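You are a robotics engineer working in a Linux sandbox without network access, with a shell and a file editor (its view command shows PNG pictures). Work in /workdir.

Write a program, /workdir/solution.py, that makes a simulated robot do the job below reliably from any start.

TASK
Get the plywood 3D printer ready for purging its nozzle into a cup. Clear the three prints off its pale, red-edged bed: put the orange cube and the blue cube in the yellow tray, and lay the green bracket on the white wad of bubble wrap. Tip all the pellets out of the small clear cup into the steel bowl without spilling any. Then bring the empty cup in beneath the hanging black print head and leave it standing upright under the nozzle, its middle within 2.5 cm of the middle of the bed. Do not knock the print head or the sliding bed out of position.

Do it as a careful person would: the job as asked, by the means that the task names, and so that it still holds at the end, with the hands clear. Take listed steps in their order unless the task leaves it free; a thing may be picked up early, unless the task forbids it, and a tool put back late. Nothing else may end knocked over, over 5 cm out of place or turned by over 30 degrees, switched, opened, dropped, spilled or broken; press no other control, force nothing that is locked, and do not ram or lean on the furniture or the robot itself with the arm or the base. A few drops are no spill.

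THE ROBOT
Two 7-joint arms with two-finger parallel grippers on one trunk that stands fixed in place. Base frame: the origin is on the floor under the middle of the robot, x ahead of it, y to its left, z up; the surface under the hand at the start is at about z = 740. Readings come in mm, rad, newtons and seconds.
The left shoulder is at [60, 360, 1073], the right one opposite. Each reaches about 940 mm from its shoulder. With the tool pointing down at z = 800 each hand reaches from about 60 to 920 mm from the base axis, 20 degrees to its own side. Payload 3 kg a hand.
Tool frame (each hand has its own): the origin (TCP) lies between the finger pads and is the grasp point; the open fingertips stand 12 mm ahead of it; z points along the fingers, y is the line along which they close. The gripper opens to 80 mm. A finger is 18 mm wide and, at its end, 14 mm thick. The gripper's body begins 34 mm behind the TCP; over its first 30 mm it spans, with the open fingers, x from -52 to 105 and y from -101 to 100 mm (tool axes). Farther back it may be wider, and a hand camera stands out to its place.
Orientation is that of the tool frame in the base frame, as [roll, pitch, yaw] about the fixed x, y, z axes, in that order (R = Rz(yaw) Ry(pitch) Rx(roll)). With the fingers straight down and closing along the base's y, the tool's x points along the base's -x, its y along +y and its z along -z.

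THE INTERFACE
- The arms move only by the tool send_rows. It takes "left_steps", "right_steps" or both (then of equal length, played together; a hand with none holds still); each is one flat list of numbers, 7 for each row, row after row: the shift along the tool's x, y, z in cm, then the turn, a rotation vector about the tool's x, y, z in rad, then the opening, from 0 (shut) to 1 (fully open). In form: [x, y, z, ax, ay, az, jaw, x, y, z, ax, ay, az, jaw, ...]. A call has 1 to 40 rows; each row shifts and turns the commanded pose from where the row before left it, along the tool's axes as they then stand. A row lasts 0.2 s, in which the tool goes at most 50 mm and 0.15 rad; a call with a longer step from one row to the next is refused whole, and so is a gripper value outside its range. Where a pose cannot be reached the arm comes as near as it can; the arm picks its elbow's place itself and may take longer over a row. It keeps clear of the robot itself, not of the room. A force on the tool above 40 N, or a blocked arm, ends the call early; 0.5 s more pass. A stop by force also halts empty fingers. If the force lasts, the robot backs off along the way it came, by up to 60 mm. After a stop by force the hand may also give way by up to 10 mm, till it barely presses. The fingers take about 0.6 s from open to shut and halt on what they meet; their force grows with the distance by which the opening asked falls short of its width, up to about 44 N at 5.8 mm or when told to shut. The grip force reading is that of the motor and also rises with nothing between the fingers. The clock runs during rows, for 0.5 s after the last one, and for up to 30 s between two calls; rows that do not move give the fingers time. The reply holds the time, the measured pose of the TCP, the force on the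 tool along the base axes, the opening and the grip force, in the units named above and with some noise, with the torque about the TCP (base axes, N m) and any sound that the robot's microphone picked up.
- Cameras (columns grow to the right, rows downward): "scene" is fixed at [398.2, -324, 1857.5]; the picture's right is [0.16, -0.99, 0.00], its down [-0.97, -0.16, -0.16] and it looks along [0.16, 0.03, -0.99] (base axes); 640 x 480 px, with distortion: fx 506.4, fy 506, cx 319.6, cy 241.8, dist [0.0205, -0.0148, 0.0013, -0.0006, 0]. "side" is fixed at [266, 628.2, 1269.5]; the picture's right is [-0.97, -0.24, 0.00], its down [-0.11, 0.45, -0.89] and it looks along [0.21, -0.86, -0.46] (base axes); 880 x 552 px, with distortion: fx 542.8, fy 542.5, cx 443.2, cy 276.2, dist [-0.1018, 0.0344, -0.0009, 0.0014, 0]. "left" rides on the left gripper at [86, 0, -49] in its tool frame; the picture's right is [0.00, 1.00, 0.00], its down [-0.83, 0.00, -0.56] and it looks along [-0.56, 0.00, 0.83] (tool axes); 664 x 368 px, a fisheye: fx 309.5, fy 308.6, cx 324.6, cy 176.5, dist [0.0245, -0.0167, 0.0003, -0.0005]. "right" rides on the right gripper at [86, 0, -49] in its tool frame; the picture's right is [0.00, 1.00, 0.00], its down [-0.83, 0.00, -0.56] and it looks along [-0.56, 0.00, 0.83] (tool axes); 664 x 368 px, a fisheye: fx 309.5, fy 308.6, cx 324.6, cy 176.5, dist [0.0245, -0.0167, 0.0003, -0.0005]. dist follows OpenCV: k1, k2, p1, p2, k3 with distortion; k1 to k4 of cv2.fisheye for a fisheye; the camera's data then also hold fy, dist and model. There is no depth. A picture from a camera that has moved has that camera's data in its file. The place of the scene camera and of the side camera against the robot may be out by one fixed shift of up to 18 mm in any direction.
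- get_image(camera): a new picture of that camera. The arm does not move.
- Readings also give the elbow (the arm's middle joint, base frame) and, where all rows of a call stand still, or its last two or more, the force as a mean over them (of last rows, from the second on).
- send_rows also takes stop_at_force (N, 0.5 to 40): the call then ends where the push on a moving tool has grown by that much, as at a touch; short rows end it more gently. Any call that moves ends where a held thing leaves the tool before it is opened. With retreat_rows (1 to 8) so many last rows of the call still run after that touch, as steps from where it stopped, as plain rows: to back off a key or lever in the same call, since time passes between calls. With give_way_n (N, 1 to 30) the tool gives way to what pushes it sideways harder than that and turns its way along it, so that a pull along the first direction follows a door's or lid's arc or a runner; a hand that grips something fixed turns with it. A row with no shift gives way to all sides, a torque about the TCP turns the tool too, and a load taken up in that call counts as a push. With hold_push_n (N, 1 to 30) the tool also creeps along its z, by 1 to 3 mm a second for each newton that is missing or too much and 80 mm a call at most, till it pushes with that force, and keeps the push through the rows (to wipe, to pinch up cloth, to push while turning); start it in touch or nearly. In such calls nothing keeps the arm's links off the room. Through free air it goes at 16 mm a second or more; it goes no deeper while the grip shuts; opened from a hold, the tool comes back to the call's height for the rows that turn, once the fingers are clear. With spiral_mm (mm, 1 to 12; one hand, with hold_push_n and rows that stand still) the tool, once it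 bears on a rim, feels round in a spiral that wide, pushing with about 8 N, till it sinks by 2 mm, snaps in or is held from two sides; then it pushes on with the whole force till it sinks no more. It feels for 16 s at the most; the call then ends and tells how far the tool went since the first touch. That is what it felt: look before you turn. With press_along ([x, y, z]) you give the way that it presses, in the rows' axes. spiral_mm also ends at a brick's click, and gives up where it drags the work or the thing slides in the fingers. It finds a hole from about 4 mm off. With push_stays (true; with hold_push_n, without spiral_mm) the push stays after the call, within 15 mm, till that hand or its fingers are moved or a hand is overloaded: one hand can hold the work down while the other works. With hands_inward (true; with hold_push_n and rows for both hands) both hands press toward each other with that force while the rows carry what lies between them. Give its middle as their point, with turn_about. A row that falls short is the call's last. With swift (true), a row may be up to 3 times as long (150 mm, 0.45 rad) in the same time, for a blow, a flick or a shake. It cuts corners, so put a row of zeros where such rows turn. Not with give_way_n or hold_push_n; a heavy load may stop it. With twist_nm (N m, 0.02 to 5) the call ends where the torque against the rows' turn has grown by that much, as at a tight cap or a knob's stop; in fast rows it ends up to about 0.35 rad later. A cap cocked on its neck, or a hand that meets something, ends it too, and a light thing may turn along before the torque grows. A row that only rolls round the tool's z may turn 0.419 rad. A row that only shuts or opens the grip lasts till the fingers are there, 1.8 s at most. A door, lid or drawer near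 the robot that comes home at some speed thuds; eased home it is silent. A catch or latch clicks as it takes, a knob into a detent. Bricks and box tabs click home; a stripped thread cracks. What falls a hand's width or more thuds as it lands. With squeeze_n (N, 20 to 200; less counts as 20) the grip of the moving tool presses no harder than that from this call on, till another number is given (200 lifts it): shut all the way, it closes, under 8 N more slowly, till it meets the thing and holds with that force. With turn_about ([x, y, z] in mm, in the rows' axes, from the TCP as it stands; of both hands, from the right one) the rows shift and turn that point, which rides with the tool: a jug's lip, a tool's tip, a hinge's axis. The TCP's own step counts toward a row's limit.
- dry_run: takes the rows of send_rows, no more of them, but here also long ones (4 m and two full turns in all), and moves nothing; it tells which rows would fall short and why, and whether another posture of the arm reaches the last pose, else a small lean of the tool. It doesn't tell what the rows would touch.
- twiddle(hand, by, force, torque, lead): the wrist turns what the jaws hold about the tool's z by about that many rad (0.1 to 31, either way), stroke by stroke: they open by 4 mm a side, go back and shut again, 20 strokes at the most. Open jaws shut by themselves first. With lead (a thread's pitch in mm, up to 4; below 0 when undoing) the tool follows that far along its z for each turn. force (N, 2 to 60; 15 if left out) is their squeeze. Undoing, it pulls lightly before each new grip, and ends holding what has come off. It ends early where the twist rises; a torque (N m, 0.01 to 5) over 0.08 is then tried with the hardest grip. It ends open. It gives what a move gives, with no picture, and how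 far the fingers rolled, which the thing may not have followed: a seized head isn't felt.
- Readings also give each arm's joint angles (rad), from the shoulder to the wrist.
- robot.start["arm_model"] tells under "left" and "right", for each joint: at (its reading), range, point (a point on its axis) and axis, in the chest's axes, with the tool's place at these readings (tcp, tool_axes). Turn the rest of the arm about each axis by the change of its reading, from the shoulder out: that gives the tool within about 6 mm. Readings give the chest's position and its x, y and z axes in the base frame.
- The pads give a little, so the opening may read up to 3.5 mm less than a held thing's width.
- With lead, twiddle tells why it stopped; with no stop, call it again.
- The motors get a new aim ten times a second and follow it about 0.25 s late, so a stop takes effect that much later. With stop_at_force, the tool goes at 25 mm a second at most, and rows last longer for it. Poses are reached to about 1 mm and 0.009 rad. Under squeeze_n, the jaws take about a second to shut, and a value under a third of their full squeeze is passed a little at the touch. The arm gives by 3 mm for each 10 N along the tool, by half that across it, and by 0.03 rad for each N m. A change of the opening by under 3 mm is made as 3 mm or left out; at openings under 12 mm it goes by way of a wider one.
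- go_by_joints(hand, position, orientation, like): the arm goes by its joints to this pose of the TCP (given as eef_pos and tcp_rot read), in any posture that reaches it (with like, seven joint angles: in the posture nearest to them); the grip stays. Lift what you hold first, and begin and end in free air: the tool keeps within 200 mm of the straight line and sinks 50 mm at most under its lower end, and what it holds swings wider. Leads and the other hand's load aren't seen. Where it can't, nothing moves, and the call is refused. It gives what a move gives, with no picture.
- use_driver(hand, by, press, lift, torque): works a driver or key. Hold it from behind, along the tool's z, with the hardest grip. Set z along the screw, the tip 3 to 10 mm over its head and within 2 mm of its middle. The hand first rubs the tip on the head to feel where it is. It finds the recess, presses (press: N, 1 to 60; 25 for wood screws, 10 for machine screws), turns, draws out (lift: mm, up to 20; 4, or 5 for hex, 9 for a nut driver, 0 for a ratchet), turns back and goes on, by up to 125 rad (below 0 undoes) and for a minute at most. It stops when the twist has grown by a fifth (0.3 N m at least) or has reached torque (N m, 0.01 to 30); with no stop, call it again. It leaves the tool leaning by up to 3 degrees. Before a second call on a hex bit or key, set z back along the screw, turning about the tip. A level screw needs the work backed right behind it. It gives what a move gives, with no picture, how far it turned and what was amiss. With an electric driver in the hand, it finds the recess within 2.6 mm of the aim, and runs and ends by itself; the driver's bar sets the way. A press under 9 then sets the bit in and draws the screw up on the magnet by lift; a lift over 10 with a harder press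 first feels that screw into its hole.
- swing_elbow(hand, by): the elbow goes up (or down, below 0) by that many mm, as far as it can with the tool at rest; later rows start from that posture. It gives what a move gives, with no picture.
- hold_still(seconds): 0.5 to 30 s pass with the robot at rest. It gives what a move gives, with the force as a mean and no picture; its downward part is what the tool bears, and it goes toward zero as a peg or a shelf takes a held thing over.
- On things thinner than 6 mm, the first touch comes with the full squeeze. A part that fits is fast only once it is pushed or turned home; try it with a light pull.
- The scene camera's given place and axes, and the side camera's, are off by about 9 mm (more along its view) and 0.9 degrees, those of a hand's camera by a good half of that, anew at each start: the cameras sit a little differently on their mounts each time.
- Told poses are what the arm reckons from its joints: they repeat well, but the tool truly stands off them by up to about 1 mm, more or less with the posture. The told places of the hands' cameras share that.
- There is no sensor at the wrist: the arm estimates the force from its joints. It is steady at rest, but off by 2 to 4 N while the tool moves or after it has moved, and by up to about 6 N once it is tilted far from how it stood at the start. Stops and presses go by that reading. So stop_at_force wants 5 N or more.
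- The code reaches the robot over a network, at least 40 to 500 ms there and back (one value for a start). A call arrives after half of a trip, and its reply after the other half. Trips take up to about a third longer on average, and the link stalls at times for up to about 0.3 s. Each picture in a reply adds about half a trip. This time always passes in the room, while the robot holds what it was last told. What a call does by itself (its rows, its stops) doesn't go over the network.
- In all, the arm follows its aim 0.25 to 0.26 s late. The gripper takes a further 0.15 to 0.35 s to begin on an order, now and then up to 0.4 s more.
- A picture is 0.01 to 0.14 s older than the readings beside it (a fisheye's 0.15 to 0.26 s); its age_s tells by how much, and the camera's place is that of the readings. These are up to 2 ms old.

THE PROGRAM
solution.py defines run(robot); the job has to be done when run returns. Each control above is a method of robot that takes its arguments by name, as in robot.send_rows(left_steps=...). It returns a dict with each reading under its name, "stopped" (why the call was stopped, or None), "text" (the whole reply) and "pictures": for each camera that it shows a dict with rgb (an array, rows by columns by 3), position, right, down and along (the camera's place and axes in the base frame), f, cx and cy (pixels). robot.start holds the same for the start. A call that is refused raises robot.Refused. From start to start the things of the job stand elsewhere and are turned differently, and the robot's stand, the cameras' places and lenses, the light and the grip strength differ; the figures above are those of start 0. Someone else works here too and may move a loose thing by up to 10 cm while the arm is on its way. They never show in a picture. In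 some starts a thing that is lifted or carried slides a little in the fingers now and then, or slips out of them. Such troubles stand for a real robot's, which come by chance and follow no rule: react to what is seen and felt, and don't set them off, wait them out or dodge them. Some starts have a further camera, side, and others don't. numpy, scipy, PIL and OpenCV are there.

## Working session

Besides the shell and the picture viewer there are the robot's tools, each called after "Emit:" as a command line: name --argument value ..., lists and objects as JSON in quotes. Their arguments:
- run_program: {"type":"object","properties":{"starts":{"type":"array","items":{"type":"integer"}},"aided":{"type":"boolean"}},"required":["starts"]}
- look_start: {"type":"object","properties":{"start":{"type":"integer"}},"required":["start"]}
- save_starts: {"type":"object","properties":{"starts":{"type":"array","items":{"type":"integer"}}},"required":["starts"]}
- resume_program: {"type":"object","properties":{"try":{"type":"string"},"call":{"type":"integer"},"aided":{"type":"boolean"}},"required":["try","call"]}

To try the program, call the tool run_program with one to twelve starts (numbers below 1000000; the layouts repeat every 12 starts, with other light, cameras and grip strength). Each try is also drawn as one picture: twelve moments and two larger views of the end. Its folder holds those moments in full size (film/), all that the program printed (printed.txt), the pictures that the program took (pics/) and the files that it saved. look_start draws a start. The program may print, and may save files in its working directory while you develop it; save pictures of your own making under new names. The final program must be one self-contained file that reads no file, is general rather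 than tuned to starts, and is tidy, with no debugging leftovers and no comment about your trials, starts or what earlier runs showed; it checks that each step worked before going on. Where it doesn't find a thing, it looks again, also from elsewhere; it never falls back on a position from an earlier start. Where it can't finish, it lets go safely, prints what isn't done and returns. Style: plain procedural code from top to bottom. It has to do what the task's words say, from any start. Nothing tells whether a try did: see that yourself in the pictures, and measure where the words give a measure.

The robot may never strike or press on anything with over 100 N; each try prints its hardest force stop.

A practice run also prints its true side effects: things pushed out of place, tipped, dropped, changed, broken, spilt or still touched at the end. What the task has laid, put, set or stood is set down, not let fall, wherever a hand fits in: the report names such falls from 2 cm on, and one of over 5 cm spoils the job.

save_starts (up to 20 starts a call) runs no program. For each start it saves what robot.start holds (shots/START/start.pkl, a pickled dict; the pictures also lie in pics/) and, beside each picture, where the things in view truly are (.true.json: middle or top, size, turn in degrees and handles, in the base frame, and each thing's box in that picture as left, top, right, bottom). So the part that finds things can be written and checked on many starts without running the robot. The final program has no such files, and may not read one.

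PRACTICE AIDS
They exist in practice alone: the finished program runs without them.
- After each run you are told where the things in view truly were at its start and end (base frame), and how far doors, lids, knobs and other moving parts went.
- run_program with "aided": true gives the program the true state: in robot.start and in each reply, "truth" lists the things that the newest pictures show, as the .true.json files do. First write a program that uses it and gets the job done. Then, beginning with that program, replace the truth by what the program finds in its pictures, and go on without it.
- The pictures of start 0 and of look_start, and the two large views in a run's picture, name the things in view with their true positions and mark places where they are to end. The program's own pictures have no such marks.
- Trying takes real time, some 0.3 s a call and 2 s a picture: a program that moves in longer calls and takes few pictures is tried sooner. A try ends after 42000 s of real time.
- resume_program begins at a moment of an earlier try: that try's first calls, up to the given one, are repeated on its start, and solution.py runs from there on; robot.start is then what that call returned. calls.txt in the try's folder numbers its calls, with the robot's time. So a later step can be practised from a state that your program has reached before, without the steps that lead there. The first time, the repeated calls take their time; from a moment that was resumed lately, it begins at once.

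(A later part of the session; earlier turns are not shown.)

Emit:
run_program --starts '[120,121,122,123,124,125,126,127,128,129,130,131]' --aided false

```text
start 120: the program ran to its end; ended at 441 s after 274 calls; force stops 0; side effects: none; picture: runs/025_start120/film.png
truly, at the start (base frame, mm): test cube middle [818.0, -481.0, 827.0], turned 43.0 degrees; kitting tray floor top [492.0, 109.0, 743.0], turned 10.0 degrees; test cube middle [797.0, -538.0, 827.0], turned -7.0 degrees; printed bracket middle [692.0, -355.0, 832.0], turned 4.0 degrees; wad of bubble wrap middle [387.0, -484.0, 775.0], turned -98.0 degrees; pellet cup middle [497.0, -181.0, 780.0], turned 168.0 degrees; sorting bowl middle [455.0, -59.0, 763.0], turned 95.0 degrees; plywood printer bed middle [795.0, -455.0, 804.0], slid to 60.0 (shut -60.0, open 60.0); small carton middle [521.0, -362.0, 782.0], turned -90.0 degrees; plywood printer print head middle [776.0, -455.0, 1132.0], slid to 0.0 (shut -120.0, open 120.0); ear muffs middle [585.0, -623.0, 809.0], turned -20.0 degrees; plywood printer gantry middle [809.0, -460.0, 1130.0], slid to 240.0 (shut 0.0, open 250.0); tape roll middle [486.0, -628.0, 752.0], turned -90.0 degrees; bike desk middle [178.0, -750.0, 1136.0], slid to -0.0 (shut 0.0, open 100.0); filament feed tube middle [586.0, -779.0, 1250.0]; used glove middle [346.0, -664.0, 746.0], turned 110.0 degrees
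truly, at the end (base frame, mm): test cube middle [495.0, 111.0, 759.0], turned 76.0 degrees; kitting tray floor top [492.0, 109.0, 743.0], turned 10.0 degrees; test cube middle [547.0, 113.0, 759.0], turned 9.0 degrees; printed bracket middle [358.0, -480.0, 824.0], turned -93.0 degrees; wad of bubble wrap middle [388.0, -484.0, 775.0], turned -98.0 degrees; pellet cup middle [793.0, -457.0, 852.0], turned -104.0 degrees; sorting bowl middle [455.0, -59.0, 763.0], turned 95.0 degrees; plywood printer bed middle [795.0, -455.0, 804.0], slid to 60.0 (shut -60.0, open 60.0); small carton middle [521.0, -362.0, 782.0], turned -90.0 degrees; plywood printer power switch middle [839.0, -283.0, 1034.0], turned to -0.0 degrees (shut 0.0, open 50.0); plywood printer print head middle [776.0, -455.0, 1132.0], slid to 0.0 (shut -120.0, open 120.0); plywood printer gantry middle [809.0, -460.0, 1130.0], slid to 240.0 (shut 0.0, open 250.0); kitting tray middle [492.0, 109.0, 755.0], turned 10.0 degrees
truly, parts that move: plywood printer bed slides from -60 (shut) to 60 (open) mm: 60 at the start, 60 to 60 on the way, 60 at the end; plywood printer print head slides from -120 (shut) to 120 (open) mm: 0 at the start, 0 to 0 on the way, 0 at the end; plywood printer gantry slides from 0 (shut) to 250 (open) mm: 240 at the start, 240 to 240 on the way, 240 at the end; bike desk slides from 0 (shut) to 100 (open) mm: -0 at the start, -0 to -0 on the way, -0 at the end; plywood printer power switch turns from 0 (shut) to 50 (open) degrees: -0 at the start, -0 to -0 on the way, -0 at the end; plywood printer home button slides from 0 (shut) to 3 (open) mm: -0 at the start, -0 to -0 on the way, -0 at the end; enclosure left door turns from 0 (shut) to 120 (open) degrees: 41 at the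 start, 41 to 41 on the way, 41 at the end; bike desk clamp knob turns from 0 (shut) to 180 (open) degrees: 180 at the start, 180 to 180 on the way, 180 at the end
Righting the orange cube: the orange cube is not where it was.
Clearing the bracket: the bracket slipped out of the fingers.
Done.

start 121: the program ran to its end; ended at 342 s after 185 calls; force stops 0; side effects: none; picture: runs/025_start121/film.png
truly, at the start (base frame, mm): test cube middle [581.0, -491.0, 827.0], turned 76.0 degrees; kitting tray floor top [319.0, 118.0, 743.0], turned -161.0 degrees; test cube middle [619.0, -387.0, 827.0], turned -43.0 degrees; printed bracket middle [764.0, -413.0, 832.0], turned 88.0 degrees; wad of bubble wrap middle [301.0, -406.0, 775.0], turned -88.0 degrees; pellet cup middle [258.0, -209.0, 780.0], turned -103.0 degrees; sorting bowl middle [332.0, -84.0, 763.0], turned -6.0 degrees; plywood printer bed middle [695.0, -455.0, 804.0], slid to 60.0 (shut -60.0, open 60.0); packed sleeping bag middle [835.0, 0.0, 1103.0], turned -90.0 degrees; small carton middle [421.0, -362.0, 782.0], turned -90.0 degrees; plywood printer power switch middle [739.0, -283.0, 1034.0], turned to -0.0 degrees (shut 0.0, open 50.0); bike desk middle [78.0, -750.0, 1136.0], slid to -0.0 (shut 0.0, open 100.0); plywood printer print head middle [676.0, -455.0, 1132.0], slid to 0.0 (shut -120.0, open 120.0); camping carton middle [795.0, 20.0, 849.0], turned -90.0 degrees; plywood printer gantry middle [709.0, -460.0, 1130.0], slid to 240.0 (shut 0.0, open 250.0); kitting tray middle [319.0, 118.0, 755.0], turned -161.0 degrees
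truly, at the end (base frame, mm): test cube middle [318.0, 110.0, 759.0], turned -127.0 degrees; kitting tray floor top [319.0, 118.0, 743.0], turned -161.0 degrees; test cube middle [364.0, 138.0, 759.0], turned 55.0 degrees; printed bracket middle [292.0, -403.0, 826.0], turned -129.0 degrees; wad of bubble wrap middle [301.0, -406.0, 775.0], turned -88.0 degrees; pellet cup middle [691.0, -458.0, 852.0], turned 13.0 degrees; sorting bowl middle [332.0, -84.0, 763.0], turned -6.0 degrees; plywood printer bed middle [695.0, -455.0, 804.0], slid to 60.0 (shut -60.0, open 60.0); small carton middle [421.0, -362.0, 782.0], turned -90.0 degrees; plywood printer power switch middle [739.0, -283.0, 1034.0], turned to -0.0 degrees (shut 0.0, open 50.0); plywood printer print head middle [676.0, -455.0, 1132.0], slid to 0.0 (shut -120.0, open 120.0); plywood printer gantry middle [709.0, -460.0, 1130.0], slid to 240.0 (shut 0.0, open 250.0)
truly, parts that move: plywood printer bed slides from -60 (shut) to 60 (open) mm: 60 at the start, 60 to 60 on the way, 60 at the end; plywood printer power switch turns from 0 (shut) to 50 (open) degrees: -0 at the start, -0 to -0 on the way, -0 at the end; bike desk slides from 0 (shut) to 100 (open) mm: -0 at the start, -0 to -0 on the way, -0 at the end; plywood printer print head slides from -120 (shut) to 120 (open) mm: 0 at the start, 0 to 0 on the way, 0 at the end; plywood printer gantry slides from 0 (shut) to 250 (open) mm: 240 at the start, 240 to 240 on the way, 240 at the end; enclosure left door turns from 0 (shut) to 120 (open) degrees: 41 at the start, 41 to 41 on the way, 41 at the end; bike desk clamp knob turns from 0 (shut) to 180 (open) degrees: 180 at the start, 180 to 180 on the way, 180 at the end
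Done.

start 122: the program ran to its end; ended at 344 s after 221 calls; force stops 0; side effects: none; picture: runs/025_start122/film.png
truly, at the start (base frame, mm): test cube middle [726.0, -316.0, 827.0], turned -112.0 degrees; kitting tray floor top [470.0, 180.0, 743.0], turned 0.0 degrees; test cube middle [722.0, -486.0, 827.0], turned -168.0 degrees; printed bracket middle [788.0, -364.0, 832.0], turned -5.0 degrees; wad of bubble wrap middle [337.0, -434.0, 775.0], turned -98.0 degrees; pellet cup middle [460.0, -167.0, 780.0], turned -34.0 degrees; sorting bowl middle [359.0, 35.0, 763.0], turned 91.0 degrees; plywood printer bed middle [745.0, -405.0, 804.0], slid to 60.0 (shut -60.0, open 60.0); plywood printer print head middle [726.0, -405.0, 1132.0], slid to 0.0 (shut -120.0, open 120.0); plywood printer gantry middle [759.0, -410.0, 1130.0], slid to 240.0 (shut 0.0, open 250.0); bike load selector dial middle [236.0, -541.0, 1100.0], turned to 0.0 degrees (shut 0.0, open 120.0); filament feed tube middle [536.0, -729.0, 1250.0]; plywood printer home button middle [795.0, -545.0, 1237.0], slid to -0.0 (shut 0.0, open 3.0); plywood printer power switch middle [789.0, -233.0, 1034.0], turned to -0.0 degrees (shut 0.0, open 50.0); ear muffs middle [535.0, -573.0, 809.0], turned -20.0 degrees; small carton middle [471.0, -312.0, 782.0], turned -90.0 degrees
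truly, at the end (base frame, mm): test cube middle [473.0, 179.0, 759.0], turned -89.0 degrees; kitting tray floor top [470.0, 180.0, 743.0], turned 0.0 degrees; test cube middle [419.0, 190.0, 759.0], turned -90.0 degrees; printed bracket middle [335.0, -435.0, 826.0], turned 84.0 degrees; wad of bubble wrap middle [337.0, -434.0, 775.0], turned -98.0 degrees; pellet cup middle [740.0, -404.0, 852.0], turned 20.0 degrees; sorting bowl middle [359.0, 35.0, 763.0], turned 91.0 degrees; plywood printer bed middle [748.0, -405.0, 804.0], slid to 57.5 (shut -60.0, open 60.0); small carton middle [471.0, -312.0, 782.0], turned -90.0 degrees; plywood printer power switch middle [789.0, -233.0, 1034.0], turned to -0.0 degrees (shut 0.0, open 50.0); plywood printer print head middle [726.0, -405.0, 1132.0], slid to 0.0 (shut -120.0, open 120.0); plywood printer gantry middle [759.0, -410.0, 1130.0], slid to 240.0 (shut 0.0, open 250.0); kitting tray middle [470.0, 180.0, 755.0], turned 0.0 degrees
truly, parts that move: plywood printer bed slides from -60 (shut) to 60 (open) mm: 60 at the start, 57.5 to 60 on the way, 57.5 at the end; plywood printer print head slides from -120 (shut) to 120 (open) mm: 0 at the start, 0 to 0 on the way, 0 at the end; plywood printer gantry slides from 0 (shut) to 250 (open) mm: 240 at the start, 240 to 240 on the way, 240 at the end; bike load selector dial turns from 0 (shut) to 120 (open) degrees: 0 at the start, 0 to 0 on the way, 0 at the end; plywood printer home button slides from 0 (shut) to 3 (open) mm: -0 at the start, -0 to -0 on the way, -0 at the end; plywood printer power switch turns from 0 (shut) to 50 (open) degrees: -0 at the start, -0 to -0 on the way, -0 at the end; bike desk clamp knob turns from 0 (shut) to 180 (open) degrees: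 180 at the start, 180 to 180 on the way, 180 at the end; enclosure left door turns from 0 (shut) to 120 (open) degrees: 41 at the start, 41 to 41 on the way, 41 at the end
Clearing the bracket: the bracket slipped out of the fingers.
Done.

start 123: the program ran to its end; ended at 311 s after 167 calls; force stops 0; side effects: none; picture: runs/025_start123/film.png
truly, at the start (base frame, mm): test cube middle [739.0, -486.0, 827.0], turned 166.0 degrees; kitting tray floor top [470.0, 130.0, 743.0], turned 0.0 degrees; test cube middle [705.0, -569.0, 827.0], turned -29.0 degrees; printed bracket middle [772.0, -422.0, 832.0], turned -89.0 degrees; wad of bubble wrap middle [337.0, -484.0, 775.0], turned -98.0 degrees; pellet cup middle [414.0, -223.0, 780.0], turned 16.0 degrees; sorting bowl middle [427.0, -78.0, 763.0], turned 151.0 degrees; plywood printer bed middle [745.0, -455.0, 804.0], slid to 60.0 (shut -60.0, open 60.0); bike load selector dial middle [236.0, -591.0, 1100.0], turned to 0.0 degrees (shut 0.0, open 120.0); packed sleeping bag middle [885.0, 0.0, 1103.0], turned -90.0 degrees; small carton middle [471.0, -362.0, 782.0], turned -90.0 degrees; bike desk middle [128.0, -750.0, 1136.0], slid to -0.0 (shut 0.0, open 100.0); plywood printer power switch middle [789.0, -283.0, 1034.0], turned to -0.0 degrees (shut 0.0, open 50.0); kitting tray middle [470.0, 130.0, 755.0], turned 0.0 degrees; camping carton middle [845.0, 20.0, 849.0], turned -90.0 degrees; plywood printer print head middle [726.0, -455.0, 1132.0], slid to 0.0 (shut -120.0, open 120.0)
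truly, at the end (base frame, mm): test cube middle [479.0, 128.0, 759.0], turned 158.0 degrees; kitting tray floor top [470.0, 130.0, 743.0], turned 0.0 degrees; test cube middle [428.0, 136.0, 759.0], turned 21.0 degrees; printed bracket middle [345.0, -477.0, 828.0], turned 118.0 degrees; wad of bubble wrap middle [337.0, -484.0, 775.0], turned -98.0 degrees; pellet cup middle [742.0, -456.0, 852.0], turned 115.0 degrees; sorting bowl middle [427.0, -78.0, 763.0], turned 151.0 degrees; plywood printer bed middle [745.0, -455.0, 804.0], slid to 60.0 (shut -60.0, open 60.0); small carton middle [471.0, -362.0, 782.0], turned -90.0 degrees; plywood printer power switch middle [789.0, -283.0, 1034.0], turned to -0.0 degrees (shut 0.0, open 50.0); plywood printer print head middle [726.0, -455.0, 1132.0], slid to 0.0 (shut -120.0, open 120.0); plywood printer gantry middle [759.0, -460.0, 1130.0], slid to 240.0 (shut 0.0, open 250.0)
truly, parts that move: plywood printer bed slides from -60 (shut) to 60 (open) mm: 60 at the start, 60 to 60 on the way, 60 at the end; bike load selector dial turns from 0 (shut) to 120 (open) degrees: 0 at the start, 0 to 0 on the way, 0 at the end; bike desk slides from 0 (shut) to 100 (open) mm: -0 at the start, -0 to -0 on the way, -0 at the end; plywood printer power switch turns from 0 (shut) to 50 (open) degrees: -0 at the start, -0 to -0 on the way, -0 at the end; plywood printer print head slides from -120 (shut) to 120 (open) mm: 0 at the start, 0 to 0 on the way, 0 at the end; plywood printer gantry slides from 0 (shut) to 250 (open) mm: 240 at the start, 240 to 240 on the way, 240 at the end; plywood printer home button slides from 0 (shut) to 3 (open) mm: -0 at the start, -0 to -0 on the way, -0 at the end; enclosure left door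 turns from 0 (shut) to 120 (open) degrees: 41 at the start, 41 to 41 on the way, 41 at the end
Done.

start 124: the program ran to its end; ended at 279 s after 175 calls; force stops 0; side effects: none; picture: runs/025_start124/film.png
truly, at the start (base frame, mm): test cube middle [697.0, -522.0, 827.0], turned 120.0 degrees; kitting tray floor top [362.0, 189.0, 743.0], turned 8.0 degrees; test cube middle [716.0, -421.0, 827.0], turned -35.0 degrees; printed bracket middle [738.0, -337.0, 832.0], turned 154.0 degrees; wad of bubble wrap middle [337.0, -434.0, 775.0], turned -98.0 degrees; pellet cup middle [337.0, -1.0, 780.0], turned 36.0 degrees; sorting bowl middle [470.0, -31.0, 763.0], turned 74.0 degrees; plywood printer bed middle [745.0, -405.0, 804.0], slid to 60.0 (shut -60.0, open 60.0); bike load selector dial middle [236.0, -541.0, 1100.0], turned to 0.0 degrees (shut 0.0, open 120.0); plywood printer power switch middle [789.0, -233.0, 1034.0], turned to -0.0 degrees (shut 0.0, open 50.0); packed sleeping bag middle [885.0, 50.0, 1103.0], turned -90.0 degrees; plywood printer print head middle [726.0, -405.0, 1132.0], slid to 0.0 (shut -120.0, open 120.0); small carton middle [471.0, -312.0, 782.0], turned -90.0 degrees; plywood printer gantry middle [759.0, -410.0, 1130.0], slid to 240.0 (shut 0.0, open 250.0); camping carton middle [845.0, 70.0, 849.0], turned -90.0 degrees; ear muffs middle [535.0, -573.0, 809.0], turned -20.0 degrees
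truly, at the end (base frame, mm): test cube middle [369.0, 189.0, 759.0], turned -176.0 degrees; kitting tray floor top [362.0, 189.0, 743.0], turned 8.0 degrees; test cube middle [319.0, 185.0, 759.0], turned 37.0 degrees; printed bracket middle [326.0, -429.0, 826.0], turned -86.0 degrees; wad of bubble wrap middle [337.0, -434.0, 775.0], turned -98.0 degrees; pellet cup middle [738.0, -406.0, 852.0], turned -114.0 degrees; sorting bowl middle [470.0, -31.0, 763.0], turned 74.0 degrees; plywood printer bed middle [745.0, -405.0, 804.0], slid to 60.0 (shut -60.0, open 60.0); small carton middle [471.0, -312.0, 782.0], turned -90.0 degrees; plywood printer power switch middle [789.0, -233.0, 1034.0], turned to -0.0 degrees (shut 0.0, open 50.0); plywood printer print head middle [726.0, -405.0, 1132.0], slid to 0.0 (shut -120.0, open 120.0); plywood printer gantry middle [759.0, -410.0, 1130.0], slid to 240.0 (shut 0.0, open 250.0)
truly, parts that move: plywood printer bed slides from -60 (shut) to 60 (open) mm: 60 at the start, 60 to 60 on the way, 60 at the end; bike load selector dial turns from 0 (shut) to 120 (open) degrees: 0 at the start, 0 to 0 on the way, 0 at the end; plywood printer power switch turns from 0 (shut) to 50 (open) degrees: -0 at the start, -0 to -0 on the way, -0 at the end; plywood printer print head slides from -120 (shut) to 120 (open) mm: 0 at the start, 0 to 0 on the way, 0 at the end; plywood printer gantry slides from 0 (shut) to 250 (open) mm: 240 at the start, 240 to 240 on the way, 240 at the end; bike desk slides from 0 (shut) to 100 (open) mm: -0 at the start, -0 to -0 on the way, -0 at the end; enclosure left door turns from 0 (shut) to 120 (open) degrees: 41 at the start, 41 to 41 on the way, 41 at the end; bike desk clamp knob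 turns from 0 (shut) to 180 (open) degrees: 180 at the start, 180 to 180 on the way, 180 at the end
Done.

start 125: the program ran to its end; ended at 334 s after 189 calls; force stops 0; side effects: none; picture: runs/025_start125/film.png
truly, at the start (base frame, mm): test cube middle [749.0, -365.0, 827.0], turned 0.0 degrees; kitting tray floor top [470.0, 180.0, 743.0], turned 0.0 degrees; test cube middle [800.0, -443.0, 827.0], turned -2.0 degrees; printed bracket middle [691.0, -397.0, 832.0], turned -155.0 degrees; wad of bubble wrap middle [337.0, -434.0, 775.0], turned -98.0 degrees; pellet cup middle [464.0, -140.0, 780.0], turned -107.0 degrees; sorting bowl middle [379.0, 23.0, 763.0], turned -166.0 degrees; plywood printer bed middle [745.0, -405.0, 804.0], slid to 60.0 (shut -60.0, open 60.0); bike load selector dial middle [236.0, -541.0, 1100.0], turned to 0.0 degrees (shut 0.0, open 120.0); small carton middle [471.0, -312.0, 782.0], turned -90.0 degrees; plywood printer power switch middle [789.0, -233.0, 1034.0], turned to -0.0 degrees (shut 0.0, open 50.0); plywood printer print head middle [726.0, -405.0, 1132.0], slid to 0.0 (shut -120.0, open 120.0); bike desk middle [128.0, -700.0, 1136.0], slid to -0.0 (shut 0.0, open 100.0); packed sleeping bag middle [885.0, 50.0, 1103.0], turned -90.0 degrees; kitting tray middle [470.0, 180.0, 755.0], turned 0.0 degrees; tape roll middle [436.0, -578.0, 752.0], turned -90.0 degrees
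truly, at the end (base frame, mm): test cube middle [477.0, 187.0, 759.0], turned 89.0 degrees; kitting tray floor top [470.0, 180.0, 743.0], turned 0.0 degrees; test cube middle [416.0, 188.0, 759.0], turned 0.0 degrees; printed bracket middle [345.0, -429.0, 828.0], turned 98.0 degrees; wad of bubble wrap middle [337.0, -434.0, 775.0], turned -98.0 degrees; pellet cup middle [740.0, -405.0, 852.0], turned -31.0 degrees; sorting bowl middle [379.0, 23.0, 763.0], turned -166.0 degrees; plywood printer bed middle [745.0, -405.0, 804.0], slid to 60.0 (shut -60.0, open 60.0); small carton middle [471.0, -312.0, 782.0], turned -90.0 degrees; plywood printer power switch middle [789.0, -233.0, 1034.0], turned to -0.0 degrees (shut 0.0, open 50.0); plywood printer print head middle [726.0, -405.0, 1132.0], slid to 0.0 (shut -120.0, open 120.0); plywood printer gantry middle [759.0, -410.0, 1130.0], slid to 240.0 (shut 0.0, open 250.0); kitting tray middle [470.0, 180.0, 755.0], turned 0.0 degrees
truly, parts that move: plywood printer bed slides from -60 (shut) to 60 (open) mm: 60 at the start, 60 to 60 on the way, 60 at the end; bike load selector dial turns from 0 (shut) to 120 (open) degrees: 0 at the start, 0 to 0 on the way, 0 at the end; plywood printer power switch turns from 0 (shut) to 50 (open) degrees: -0 at the start, -0 to -0 on the way, -0 at the end; plywood printer print head slides from -120 (shut) to 120 (open) mm: 0 at the start, 0 to 0 on the way, 0 at the end; bike desk slides from 0 (shut) to 100 (open) mm: -0 at the start, -0 to -0 on the way, -0 at the end; plywood printer gantry slides from 0 (shut) to 250 (open) mm: 240 at the start, 240 to 240 on the way, 240 at the end; plywood printer home button slides from 0 (shut) to 3 (open) mm: -0 at the start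, -0 to -0 on the way, -0 at the end; enclosure left door turns from 0 (shut) to 120 (open) degrees: 41 at the start, 41 to 41 on the way, 41 at the end
Done.

start 126: the program ran to its end; ended at 527 s after 299 calls; force stops 0; side effects: none; picture: runs/025_start126/film.png
truly, at the start (base frame, mm): test cube middle [778.0, -332.0, 827.0], turned -82.0 degrees; kitting tray floor top [418.0, 185.0, 743.0], turned -26.0 degrees; test cube middle [663.0, -460.0, 827.0], turned 52.0 degrees; printed bracket middle [667.0, -340.0, 832.0], turned -167.0 degrees; wad of bubble wrap middle [337.0, -434.0, 775.0], turned -98.0 degrees; pellet cup middle [331.0, -115.0, 780.0], turned -53.0 degrees; sorting bowl middle [470.0, -10.0, 763.0], turned -90.0 degrees; plywood printer bed middle [745.0, -405.0, 804.0], slid to 60.0 (shut -60.0, open 60.0); small carton middle [471.0, -312.0, 782.0], turned -90.0 degrees; plywood printer power switch middle [789.0, -233.0, 1034.0], turned to -0.0 degrees (shut 0.0, open 50.0); packed sleeping bag middle [885.0, 50.0, 1103.0], turned -90.0 degrees; tape roll middle [436.0, -578.0, 752.0], turned -90.0 degrees; camping carton middle [845.0, 70.0, 849.0], turned -90.0 degrees; ear muffs middle [535.0, -573.0, 809.0], turned -20.0 degrees; bike desk middle [128.0, -700.0, 1136.0], slid to -0.0 (shut 0.0, open 100.0); plywood printer print head middle [726.0, -405.0, 1132.0], slid to 0.0 (shut -120.0, open 120.0)
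truly, at the end (base frame, mm): test cube middle [412.0, 188.0, 759.0], turned 65.0 degrees; kitting tray floor top [418.0, 185.0, 743.0], turned -26.0 degrees; test cube middle [456.0, 162.0, 759.0], turned -114.0 degrees; printed bracket middle [343.0, -427.0, 827.0], turned 97.0 degrees; wad of bubble wrap middle [337.0, -434.0, 775.0], turned -98.0 degrees; pellet cup middle [739.0, -405.0, 852.0], turned 94.0 degrees; sorting bowl middle [470.0, -10.0, 763.0], turned -90.0 degrees; plywood printer bed middle [745.0, -405.0, 804.0], slid to 60.0 (shut -60.0, open 60.0); small carton middle [471.0, -312.0, 782.0], turned -90.0 degrees; plywood printer power switch middle [789.0, -233.0, 1034.0], turned to -0.0 degrees (shut 0.0, open 50.0); plywood printer print head middle [726.0, -405.0, 1132.0], slid to 0.0 (shut -120.0, open 120.0); plywood printer gantry middle [759.0, -410.0, 1130.0], slid to 240.0 (shut 0.0, open 250.0)
truly, parts that move: plywood printer bed slides from -60 (shut) to 60 (open) mm: 60 at the start, 60 to 60 on the way, 60 at the end; plywood printer power switch turns from 0 (shut) to 50 (open) degrees: -0 at the start, -0 to -0 on the way, -0 at the end; bike desk slides from 0 (shut) to 100 (open) mm: -0 at the start, -0 to -0 on the way, -0 at the end; plywood printer print head slides from -120 (shut) to 120 (open) mm: 0 at the start, 0 to 0 on the way, 0 at the end; bike desk clamp knob turns from 0 (shut) to 180 (open) degrees: 180 at the start, 180 to 180 on the way, 180 at the end; plywood printer gantry slides from 0 (shut) to 250 (open) mm: 240 at the start, 240 to 240 on the way, 240 at the end; enclosure left door turns from 0 (shut) to 120 (open) degrees: 41 at the start, 41 to 41 on the way, 41 at the end
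Clearing the blue cube: the blue cube slipped out of the fingers.
Done.

start 127: the program ran to its end; ended at 341 s after 200 calls; force stops 0; side effects: none; picture: runs/025_start127/film.png
truly, at the start (base frame, mm): test cube middle [736.0, -517.0, 827.0], turned 89.0 degrees; kitting tray floor top [471.0, 156.0, 743.0], turned 14.0 degrees; test cube middle [787.0, -460.0, 827.0], turned -37.0 degrees; printed bracket middle [759.0, -295.0, 832.0], turned -60.0 degrees; wad of bubble wrap middle [337.0, -434.0, 775.0], turned -98.0 degrees; pellet cup middle [378.0, -221.0, 780.0], turned 113.0 degrees; sorting bowl middle [419.0, -32.0, 763.0], turned 81.0 degrees; plywood printer bed middle [745.0, -405.0, 804.0], slid to 60.0 (shut -60.0, open 60.0); bike load selector dial middle [236.0, -541.0, 1100.0], turned to 0.0 degrees (shut 0.0, open 120.0); plywood printer power switch middle [789.0, -233.0, 1034.0], turned to -0.0 degrees (shut 0.0, open 50.0); bike desk middle [128.0, -700.0, 1136.0], slid to -0.0 (shut 0.0, open 100.0); packed sleeping bag middle [885.0, 50.0, 1103.0], turned -90.0 degrees; small carton middle [471.0, -312.0, 782.0], turned -90.0 degrees; plywood printer print head middle [726.0, -405.0, 1132.0], slid to 0.0 (shut -120.0, open 120.0); bike desk clamp knob middle [90.0, -643.0, 847.0], turned to 180.0 degrees (shut 0.0, open 180.0); tape roll middle [436.0, -578.0, 752.0], turned -90.0 degrees
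truly, at the end (base frame, mm): test cube middle [472.0, 155.0, 759.0], turned 168.0 degrees; kitting tray floor top [471.0, 156.0, 743.0], turned 14.0 degrees; test cube middle [423.0, 138.0, 759.0], turned 0.0 degrees; printed bracket middle [339.0, -432.0, 827.0], turned 103.0 degrees; wad of bubble wrap middle [337.0, -434.0, 775.0], turned -98.0 degrees; pellet cup middle [741.0, -407.0, 852.0], turned 164.0 degrees; sorting bowl middle [419.0, -32.0, 763.0], turned 81.0 degrees; plywood printer bed middle [745.0, -405.0, 804.0], slid to 60.0 (shut -60.0, open 60.0); small carton middle [471.0, -312.0, 782.0], turned -90.0 degrees; plywood printer power switch middle [789.0, -233.0, 1034.0], turned to -0.0 degrees (shut 0.0, open 50.0); plywood printer print head middle [726.0, -405.0, 1132.0], slid to 0.0 (shut -120.0, open 120.0); plywood printer gantry middle [759.0, -410.0, 1130.0], slid to 240.0 (shut 0.0, open 250.0); kitting tray middle [471.0, 156.0, 755.0], turned 14.0 degrees
truly, parts that move: plywood printer bed slides from -60 (shut) to 60 (open) mm: 60 at the start, 60 to 60 on the way, 60 at the end; bike load selector dial turns from 0 (shut) to 120 (open) degrees: 0 at the start, 0 to 0 on the way, 0 at the end; plywood printer power switch turns from 0 (shut) to 50 (open) degrees: -0 at the start, -0 to -0 on the way, -0 at the end; bike desk slides from 0 (shut) to 100 (open) mm: -0 at the start, -0 to -0 on the way, -0 at the end; plywood printer print head slides from -120 (shut) to 120 (open) mm: 0 at the start, 0 to 0 on the way, 0 at the end; bike desk clamp knob turns from 0 (shut) to 180 (open) degrees: 180 at the start, 180 to 180 on the way, 180 at the end; plywood printer gantry slides from 0 (shut) to 250 (open) mm: 240 at the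 start, 240 to 240 on the way, 240 at the end; enclosure left door turns from 0 (shut) to 120 (open) degrees: 41 at the start, 41 to 41 on the way, 41 at the end
Done.

start 128: the program ran to its end; ended at 529 s after 281 calls; force stops 0; side effects: none; picture: runs/025_start128/film.png
truly, at the start (base frame, mm): test cube middle [768.0, -495.0, 827.0], turned -7.0 degrees; kitting tray floor top [399.0, 99.0, 743.0], turned 20.0 degrees; test cube middle [710.0, -537.0, 827.0], turned -168.0 degrees; printed bracket middle [587.0, -515.0, 832.0], turned 14.0 degrees; wad of bubble wrap middle [287.0, -534.0, 775.0], turned -98.0 degrees; pellet cup middle [348.0, -263.0, 780.0], turned 93.0 degrees; sorting bowl middle [389.0, -96.0, 763.0], turned 113.0 degrees; plywood printer bed middle [695.0, -505.0, 804.0], slid to 60.0 (shut -60.0, open 60.0); packed sleeping bag middle [834.0, -50.0, 1103.0], turned -90.0 degrees; small carton middle [421.0, -412.0, 782.0], turned -90.0 degrees; plywood printer print head middle [676.0, -505.0, 1132.0], slid to 0.0 (shut -120.0, open 120.0); camping carton middle [795.0, -30.0, 849.0], turned -90.0 degrees; plywood printer gantry middle [709.0, -510.0, 1130.0], slid to 240.0 (shut 0.0, open 250.0); ear muffs middle [485.0, -673.0, 809.0], turned -20.0 degrees; tape roll middle [386.0, -678.0, 752.0], turned -90.0 degrees; plywood printer power switch middle [739.0, -333.0, 1034.0], turned to -0.0 degrees (shut 0.0, open 50.0)
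truly, at the end (base frame, mm): test cube middle [401.0, 106.0, 759.0], turned 22.0 degrees; kitting tray floor top [399.0, 99.0, 743.0], turned 20.0 degrees; test cube middle [357.0, 83.0, 759.0], turned -158.0 degrees; printed bracket middle [255.0, -536.0, 824.0], turned -94.0 degrees; wad of bubble wrap middle [287.0, -534.0, 775.0], turned -98.0 degrees; pellet cup middle [691.0, -506.0, 852.0], turned -172.0 degrees; sorting bowl middle [389.0, -96.0, 763.0], turned 113.0 degrees; plywood printer bed middle [695.0, -505.0, 804.0], slid to 59.9 (shut -60.0, open 60.0); small carton middle [421.0, -412.0, 782.0], turned -90.0 degrees; plywood printer power switch middle [739.0, -333.0, 1034.0], turned to -0.0 degrees (shut 0.0, open 50.0); plywood printer print head middle [676.0, -505.0, 1132.0], slid to 0.0 (shut -120.0, open 120.0); plywood printer gantry middle [709.0, -510.0, 1130.0], slid to 240.0 (shut 0.0, open 250.0)
truly, parts that move: plywood printer bed slides from -60 (shut) to 60 (open) mm: 60 at the start, 59.9 to 60 on the way, 59.9 at the end; plywood printer print head slides from -120 (shut) to 120 (open) mm: 0 at the start, 0 to 0 on the way, 0 at the end; plywood printer gantry slides from 0 (shut) to 250 (open) mm: 240 at the start, 240 to 240 on the way, 240 at the end; plywood printer power switch turns from 0 (shut) to 50 (open) degrees: -0 at the start, -0 to -0 on the way, -0 at the end; enclosure left door turns from 0 (shut) to 120 (open) degrees: 41 at the start, 41 to 41 on the way, 41 at the end; bike desk clamp knob turns from 0 (shut) to 180 (open) degrees: 180 at the start, 180 to 180 on the way, 180 at the end; bike desk slides from 0 (shut) to 100 (open) mm: -0 at the start, -0 to -0 on the way, -0 at the end
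Clearing the orange cube: the orange cube slipped out of the fingers.
Done.

start 129: the program ran to its end; ended at 312 s after 185 calls; force stops 0; side effects: none; picture: runs/025_start129/film.png
truly, at the start (base frame, mm): test cube middle [665.0, -411.0, 827.0], turned 90.0 degrees; kitting tray floor top [470.0, 130.0, 743.0], turned 0.0 degrees; test cube middle [738.0, -369.0, 827.0], turned -46.0 degrees; printed bracket middle [646.0, -354.0, 832.0], turned -57.0 degrees; wad of bubble wrap middle [337.0, -484.0, 775.0], turned -98.0 degrees; pellet cup middle [358.0, -18.0, 780.0], turned 73.0 degrees; sorting bowl middle [393.0, -190.0, 763.0], turned -151.0 degrees; plywood printer bed middle [745.0, -455.0, 804.0], slid to 60.0 (shut -60.0, open 60.0); bike load selector dial middle [236.0, -591.0, 1100.0], turned to 0.0 degrees (shut 0.0, open 120.0); kitting tray middle [470.0, 130.0, 755.0], turned 0.0 degrees; small carton middle [471.0, -362.0, 782.0], turned -90.0 degrees; bike desk middle [128.0, -750.0, 1136.0], slid to -0.0 (shut 0.0, open 100.0); plywood printer print head middle [726.0, -455.0, 1132.0], slid to 0.0 (shut -120.0, open 120.0); plywood printer power switch middle [789.0, -283.0, 1034.0], turned to -0.0 degrees (shut 0.0, open 50.0)
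truly, at the end (base frame, mm): test cube middle [454.0, 130.0, 759.0], turned -14.0 degrees; kitting tray floor top [470.0, 130.0, 743.0], turned 0.0 degrees; test cube middle [518.0, 135.0, 759.0], turned -100.0 degrees; printed bracket middle [343.0, -480.0, 827.0], turned 103.0 degrees; wad of bubble wrap middle [337.0, -484.0, 775.0], turned -98.0 degrees; pellet cup middle [743.0, -456.0, 852.0], turned -144.0 degrees; sorting bowl middle [393.0, -190.0, 763.0], turned -151.0 degrees; plywood printer bed middle [745.0, -455.0, 804.0], slid to 60.0 (shut -60.0, open 60.0); small carton middle [471.0, -362.0, 782.0], turned -90.0 degrees; plywood printer power switch middle [789.0, -283.0, 1034.0], turned to -0.0 degrees (shut 0.0, open 50.0); plywood printer print head middle [726.0, -455.0, 1132.0], slid to 0.0 (shut -120.0, open 120.0); plywood printer gantry middle [759.0, -460.0, 1130.0], slid to 240.0 (shut 0.0, open 250.0)
truly, parts that move: plywood printer bed slides from -60 (shut) to 60 (open) mm: 60 at the start, 60 to 60 on the way, 60 at the end; bike load selector dial turns from 0 (shut) to 120 (open) degrees: 0 at the start, 0 to 0 on the way, 0 at the end; bike desk slides from 0 (shut) to 100 (open) mm: -0 at the start, -0 to -0 on the way, -0 at the end; plywood printer print head slides from -120 (shut) to 120 (open) mm: 0 at the start, 0 to 0 on the way, 0 at the end; plywood printer power switch turns from 0 (shut) to 50 (open) degrees: -0 at the start, -0 to -0 on the way, -0 at the end; plywood printer gantry slides from 0 (shut) to 250 (open) mm: 240 at the start, 240 to 240 on the way, 240 at the end; plywood printer home button slides from 0 (shut) to 3 (open) mm: -0 at the start, -0 to -0 on the way, -0 at the end; bike desk clamp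 knob turns from 0 (shut) to 180 (open) degrees: 180 at the start, 180 to 180 on the way, 180 at the end
Clearing the orange cube: the orange cube slipped out of the fingers.
Done.

start 130: the program ran to its end; ended at 493 s after 291 calls; force stops 0; side effects: none; picture: runs/025_start130/film.png
truly, at the start (base frame, mm): test cube middle [750.0, -362.0, 827.0], turned -56.0 degrees; kitting tray floor top [421.0, 168.0, 743.0], turned -118.0 degrees; test cube middle [668.0, -348.0, 827.0], turned -76.0 degrees; printed bracket middle [624.0, -417.0, 832.0], turned -33.0 degrees; wad of bubble wrap middle [337.0, -434.0, 775.0], turned -98.0 degrees; pellet cup middle [324.0, -153.0, 780.0], turned -47.0 degrees; sorting bowl middle [466.0, -37.0, 763.0], turned -170.0 degrees; plywood printer bed middle [745.0, -405.0, 804.0], slid to 60.0 (shut -60.0, open 60.0); bike load selector dial middle [236.0, -541.0, 1100.0], turned to 0.0 degrees (shut 0.0, open 120.0); small carton middle [471.0, -312.0, 782.0], turned -90.0 degrees; packed sleeping bag middle [885.0, 50.0, 1103.0], turned -90.0 degrees; bike desk middle [128.0, -700.0, 1136.0], slid to -0.0 (shut 0.0, open 100.0); plywood printer power switch middle [789.0, -233.0, 1034.0], turned to -0.0 degrees (shut 0.0, open 50.0); tape roll middle [436.0, -578.0, 752.0], turned -90.0 degrees; used glove middle [296.0, -614.0, 746.0], turned 110.0 degrees; bike desk clamp knob middle [90.0, -643.0, 847.0], turned to 180.0 degrees (shut 0.0, open 180.0)
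truly, at the end (base frame, mm): test cube middle [434.0, 174.0, 759.0], turned 29.0 degrees; kitting tray floor top [421.0, 168.0, 743.0], turned -118.0 degrees; test cube middle [397.0, 130.0, 759.0], turned -24.0 degrees; printed bracket middle [341.0, -429.0, 827.0], turned 90.0 degrees; wad of bubble wrap middle [337.0, -434.0, 775.0], turned -98.0 degrees; pellet cup middle [741.0, -407.0, 852.0], turned 110.0 degrees; sorting bowl middle [466.0, -37.0, 763.0], turned -170.0 degrees; plywood printer bed middle [746.0, -405.0, 804.0], slid to 59.4 (shut -60.0, open 60.0); small carton middle [471.0, -312.0, 782.0], turned -90.0 degrees; plywood printer power switch middle [789.0, -233.0, 1034.0], turned to -0.0 degrees (shut 0.0, open 50.0); plywood printer print head middle [726.0, -405.0, 1132.0], slid to 0.0 (shut -120.0, open 120.0); plywood printer gantry middle [759.0, -410.0, 1130.0], slid to 240.0 (shut 0.0, open 250.0); kitting tray middle [421.0, 168.0, 755.0], turned -118.0 degrees; bike load selector dial middle [236.0, -541.0, 1100.0], turned to 0.0 degrees (shut 0.0, open 120.0)
truly, parts that move: plywood printer bed slides from -60 (shut) to 60 (open) mm: 60 at the start, 59.4 to 60 on the way, 59.4 at the end; bike load selector dial turns from 0 (shut) to 120 (open) degrees: 0 at the start, 0 to 0 on the way, 0 at the end; bike desk slides from 0 (shut) to 100 (open) mm: -0 at the start, -0 to -0 on the way, -0 at the end; plywood printer power switch turns from 0 (shut) to 50 (open) degrees: -0 at the start, -0 to -0 on the way, -0 at the end; bike desk clamp knob turns from 0 (shut) to 180 (open) degrees: 180 at the start, 180 to 180 on the way, 180 at the end; plywood printer print head slides from -120 (shut) to 120 (open) mm: 0 at the start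, 0 to 0 on the way, 0 at the end; plywood printer gantry slides from 0 (shut) to 250 (open) mm: 240 at the start, 240 to 240 on the way, 240 at the end; plywood printer home button slides from 0 (shut) to 3 (open) mm: -0 at the start, -0 to -0 on the way, -0 at the end
Clearing the blue cube: the blue cube slipped out of the fingers.
Pouring: the cup slipped out of the fingers.
Standing the cup: the cup slipped out of the fingers.
Done.

start 131: the program ran to its end; ended at 341 s after 192 calls; force stops 0; side effects: none; picture: runs/025_start131/film.png
truly, at the start (base frame, mm): test cube middle [663.0, -473.0, 827.0], turned 67.0 degrees; kitting tray floor top [397.0, 147.0, 743.0], turned -174.0 degrees; test cube middle [676.0, -549.0, 827.0], turned 124.0 degrees; printed bracket middle [578.0, -509.0, 832.0], turned -95.0 degrees; wad of bubble wrap middle [287.0, -484.0, 775.0], turned -98.0 degrees; pellet cup middle [349.0, -216.0, 780.0], turned -105.0 degrees; sorting bowl middle [406.0, -38.0, 763.0], turned -128.0 degrees; plywood printer bed middle [695.0, -455.0, 804.0], slid to 60.0 (shut -60.0, open 60.0); bike load selector dial middle [186.0, -591.0, 1100.0], turned to 0.0 degrees (shut 0.0, open 120.0); plywood printer print head middle [676.0, -455.0, 1132.0], slid to 0.0 (shut -120.0, open 120.0); filament feed tube middle [486.0, -779.0, 1250.0]; plywood printer gantry middle [709.0, -460.0, 1130.0], slid to 240.0 (shut 0.0, open 250.0); ear muffs middle [485.0, -623.0, 809.0], turned -20.0 degrees; enclosure left door middle [362.0, -859.0, 964.0], turned to 41.0 degrees (shut 0.0, open 120.0); small carton middle [421.0, -362.0, 782.0], turned -90.0 degrees; tape roll middle [386.0, -628.0, 752.0], turned -90.0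 degrees
truly, at the end (base frame, mm): test cube middle [419.0, 145.0, 759.0], turned -159.0 degrees; kitting tray floor top [397.0, 147.0, 743.0], turned -174.0 degrees; test cube middle [356.0, 130.0, 759.0], turned 56.0 degrees; printed bracket middle [284.0, -476.0, 827.0], turned -158.0 degrees; wad of bubble wrap middle [287.0, -484.0, 775.0], turned -98.0 degrees; pellet cup middle [690.0, -457.0, 852.0], turned -7.0 degrees; sorting bowl middle [406.0, -38.0, 763.0], turned -128.0 degrees; plywood printer bed middle [695.0, -455.0, 804.0], slid to 60.0 (shut -60.0, open 60.0); small carton middle [421.0, -362.0, 782.0], turned -90.0 degrees; plywood printer power switch middle [739.0, -283.0, 1034.0], turned to -0.0 degrees (shut 0.0, open 50.0); plywood printer print head middle [676.0, -455.0, 1132.0], slid to 0.0 (shut -120.0, open 120.0); plywood printer gantry middle [709.0, -460.0, 1130.0], slid to 240.0 (shut 0.0, open 250.0)
truly, parts that move: plywood printer bed slides from -60 (shut) to 60 (open) mm: 60 at the start, 60 to 60 on the way, 60 at the end; bike load selector dial turns from 0 (shut) to 120 (open) degrees: 0 at the start, 0 to 0 on the way, 0 at the end; plywood printer print head slides from -120 (shut) to 120 (open) mm: 0 at the start, 0 to 0 on the way, 0 at the end; plywood printer gantry slides from 0 (shut) to 250 (open) mm: 240 at the start, 240 to 240 on the way, 240 at the end; enclosure left door turns from 0 (shut) to 120 (open) degrees: 41 at the start, 41 to 41 on the way, 41 at the end; plywood printer power switch turns from 0 (shut) to 50 (open) degrees: -0 at the start, -0 to -0 on the way, -0 at the end; bike desk clamp knob turns from 0 (shut) to 180 (open) degrees: 180 at the start, 180 to 180 on the way, 180 at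 the end
Done.
```

```bash
cd /workdir; ls runs/025_start130/film; ls runs/025_start128/pics | grep "right.png" | tr '\n' ' ' | sed 's/_right.png//g'; echo;  ls runs/025_start120/pics | grep "right.png" | tr '\n' ' ' | sed 's/_right.png//g'; cat w2.py; cat w3.py
```

```text
00_0s.png
01_29s.png
02_55s.png
03_78s.png
04_101s.png
05_132s.png
06_169s.png
07_209s.png
08_264s.png
09_328s.png
10_405s.png
11_493s.png
000 007 009 017 030 038 048 065 070 078 087 100 117 127 135 142 148 154 170 177 192 199 207 222 229 239 250 256 261 265 271 282 302 319 326 
000 007 009 016 027 035 044 049 052 057 062 071 077 094 102 113 128 135 145 160 169 184 188 203 211 227 234 243 247 250 254 262 272 292 310 315 import pickle,glob,re,numpy as np,sys
np.set_printoptions(suppress=True,precision=0)
for d in sorted(glob.glob(sys.argv[1] if len(sys.argv)>1 else 'runs/*')):
    try: m=pickle.load(open(d+'/meta.pkl','rb'))
    except Exception: continue
    m=m['meta'] if isinstance(m,dict) else m
    log=open(d+'/log.txt').read()
    for a,b in zip(m,m[1:]):
        if a.get('held')=='bracket' and b.get('held') is None:
            try:
                w=a['truth']['wad']; A=a['truth']['bracket']; B=m[-1]['truth']['bracket']
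            except KeyError: continue
            rel=None
            for n in range(a['n']+1,b['n']):
                r=re.search(r'#%d send \[(.*?)\] w(\S+) F(\[.*?\]).*\] +(.*)'%n,log)
                if r and float(r[2])<40: rel=np.array(eval(r[1])); F=r[3]; st=r[4]
            if rel is None: continue
            c,s=np.cos(np.radians(w['yaw'])),np.sin(np.radians(w['yaw'])); R=np.array([[c,s,0],[-s,c,0],[0,0,1]])
            o=np.r_[w['centre'][:2],0]
            p0=R@(np.array(A['centre'])+rel-a['tool'][0]-o); p1=R@(np.array(B['centre'])-o)
            up=R@(a['tool'][1]@a['upward'])
            print(d[5:],'wad',w['centre'],w['yaw'],'| rel',p0,'low %.0f'%(A['foot_top_z'][0]+rel[2]-a['tool'][0][2]),'yaw %.0f'%((A['yaw']-w['yaw']+180)%360-180),'tilt',A['tilt'],np.degrees(up[:2]),'| end',p1,'yaw %.0f'%((B['yaw']-w['yaw']+180)%360-180),B['tilt'],B['foot_top_z'],F,st[:20])
import os; os.environ['OMP_NUM_THREADS']=os.environ['OPENBLAS_NUM_THREADS']='1'
import sys,pickle,numpy as np,core as C,mock
ev=C.evolve; last={}
def evolve(*a,**k):
    r=ev(*a,**k); last['c']=r[1]; return r
C.evolve=evolve
P=list(range(-32,63,8)); print(' '*28,' '.join('%5d'%p for p in P))
for s in map(int,sys.argv[1:]):
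    st=pickle.load(open(f'shots/{s}/start.pkl','rb')); bed,W=mock.layout(s%12); out=[]
    for p in P:
        A=C.attitude(0,p); job=dict(arm=C.arm_model(st,'right'),reply=st,things=W,bed=dict(at=bed,turn=0.),held='bracket',width=30.,upward=C.UP@A,foot=np.array([8,0,-20.])@A)
        try: C.plan_setting(job,W['wad']['at']+C.UP*67,W['wad']['turn'],(12,2),4); out.append('%5.2f'%last['c'])
        except RuntimeError: out.append('    X')
    print('%2d'%s,bed[:2],W['wad']['at'][:2],' '.join(out),flush=True)
```

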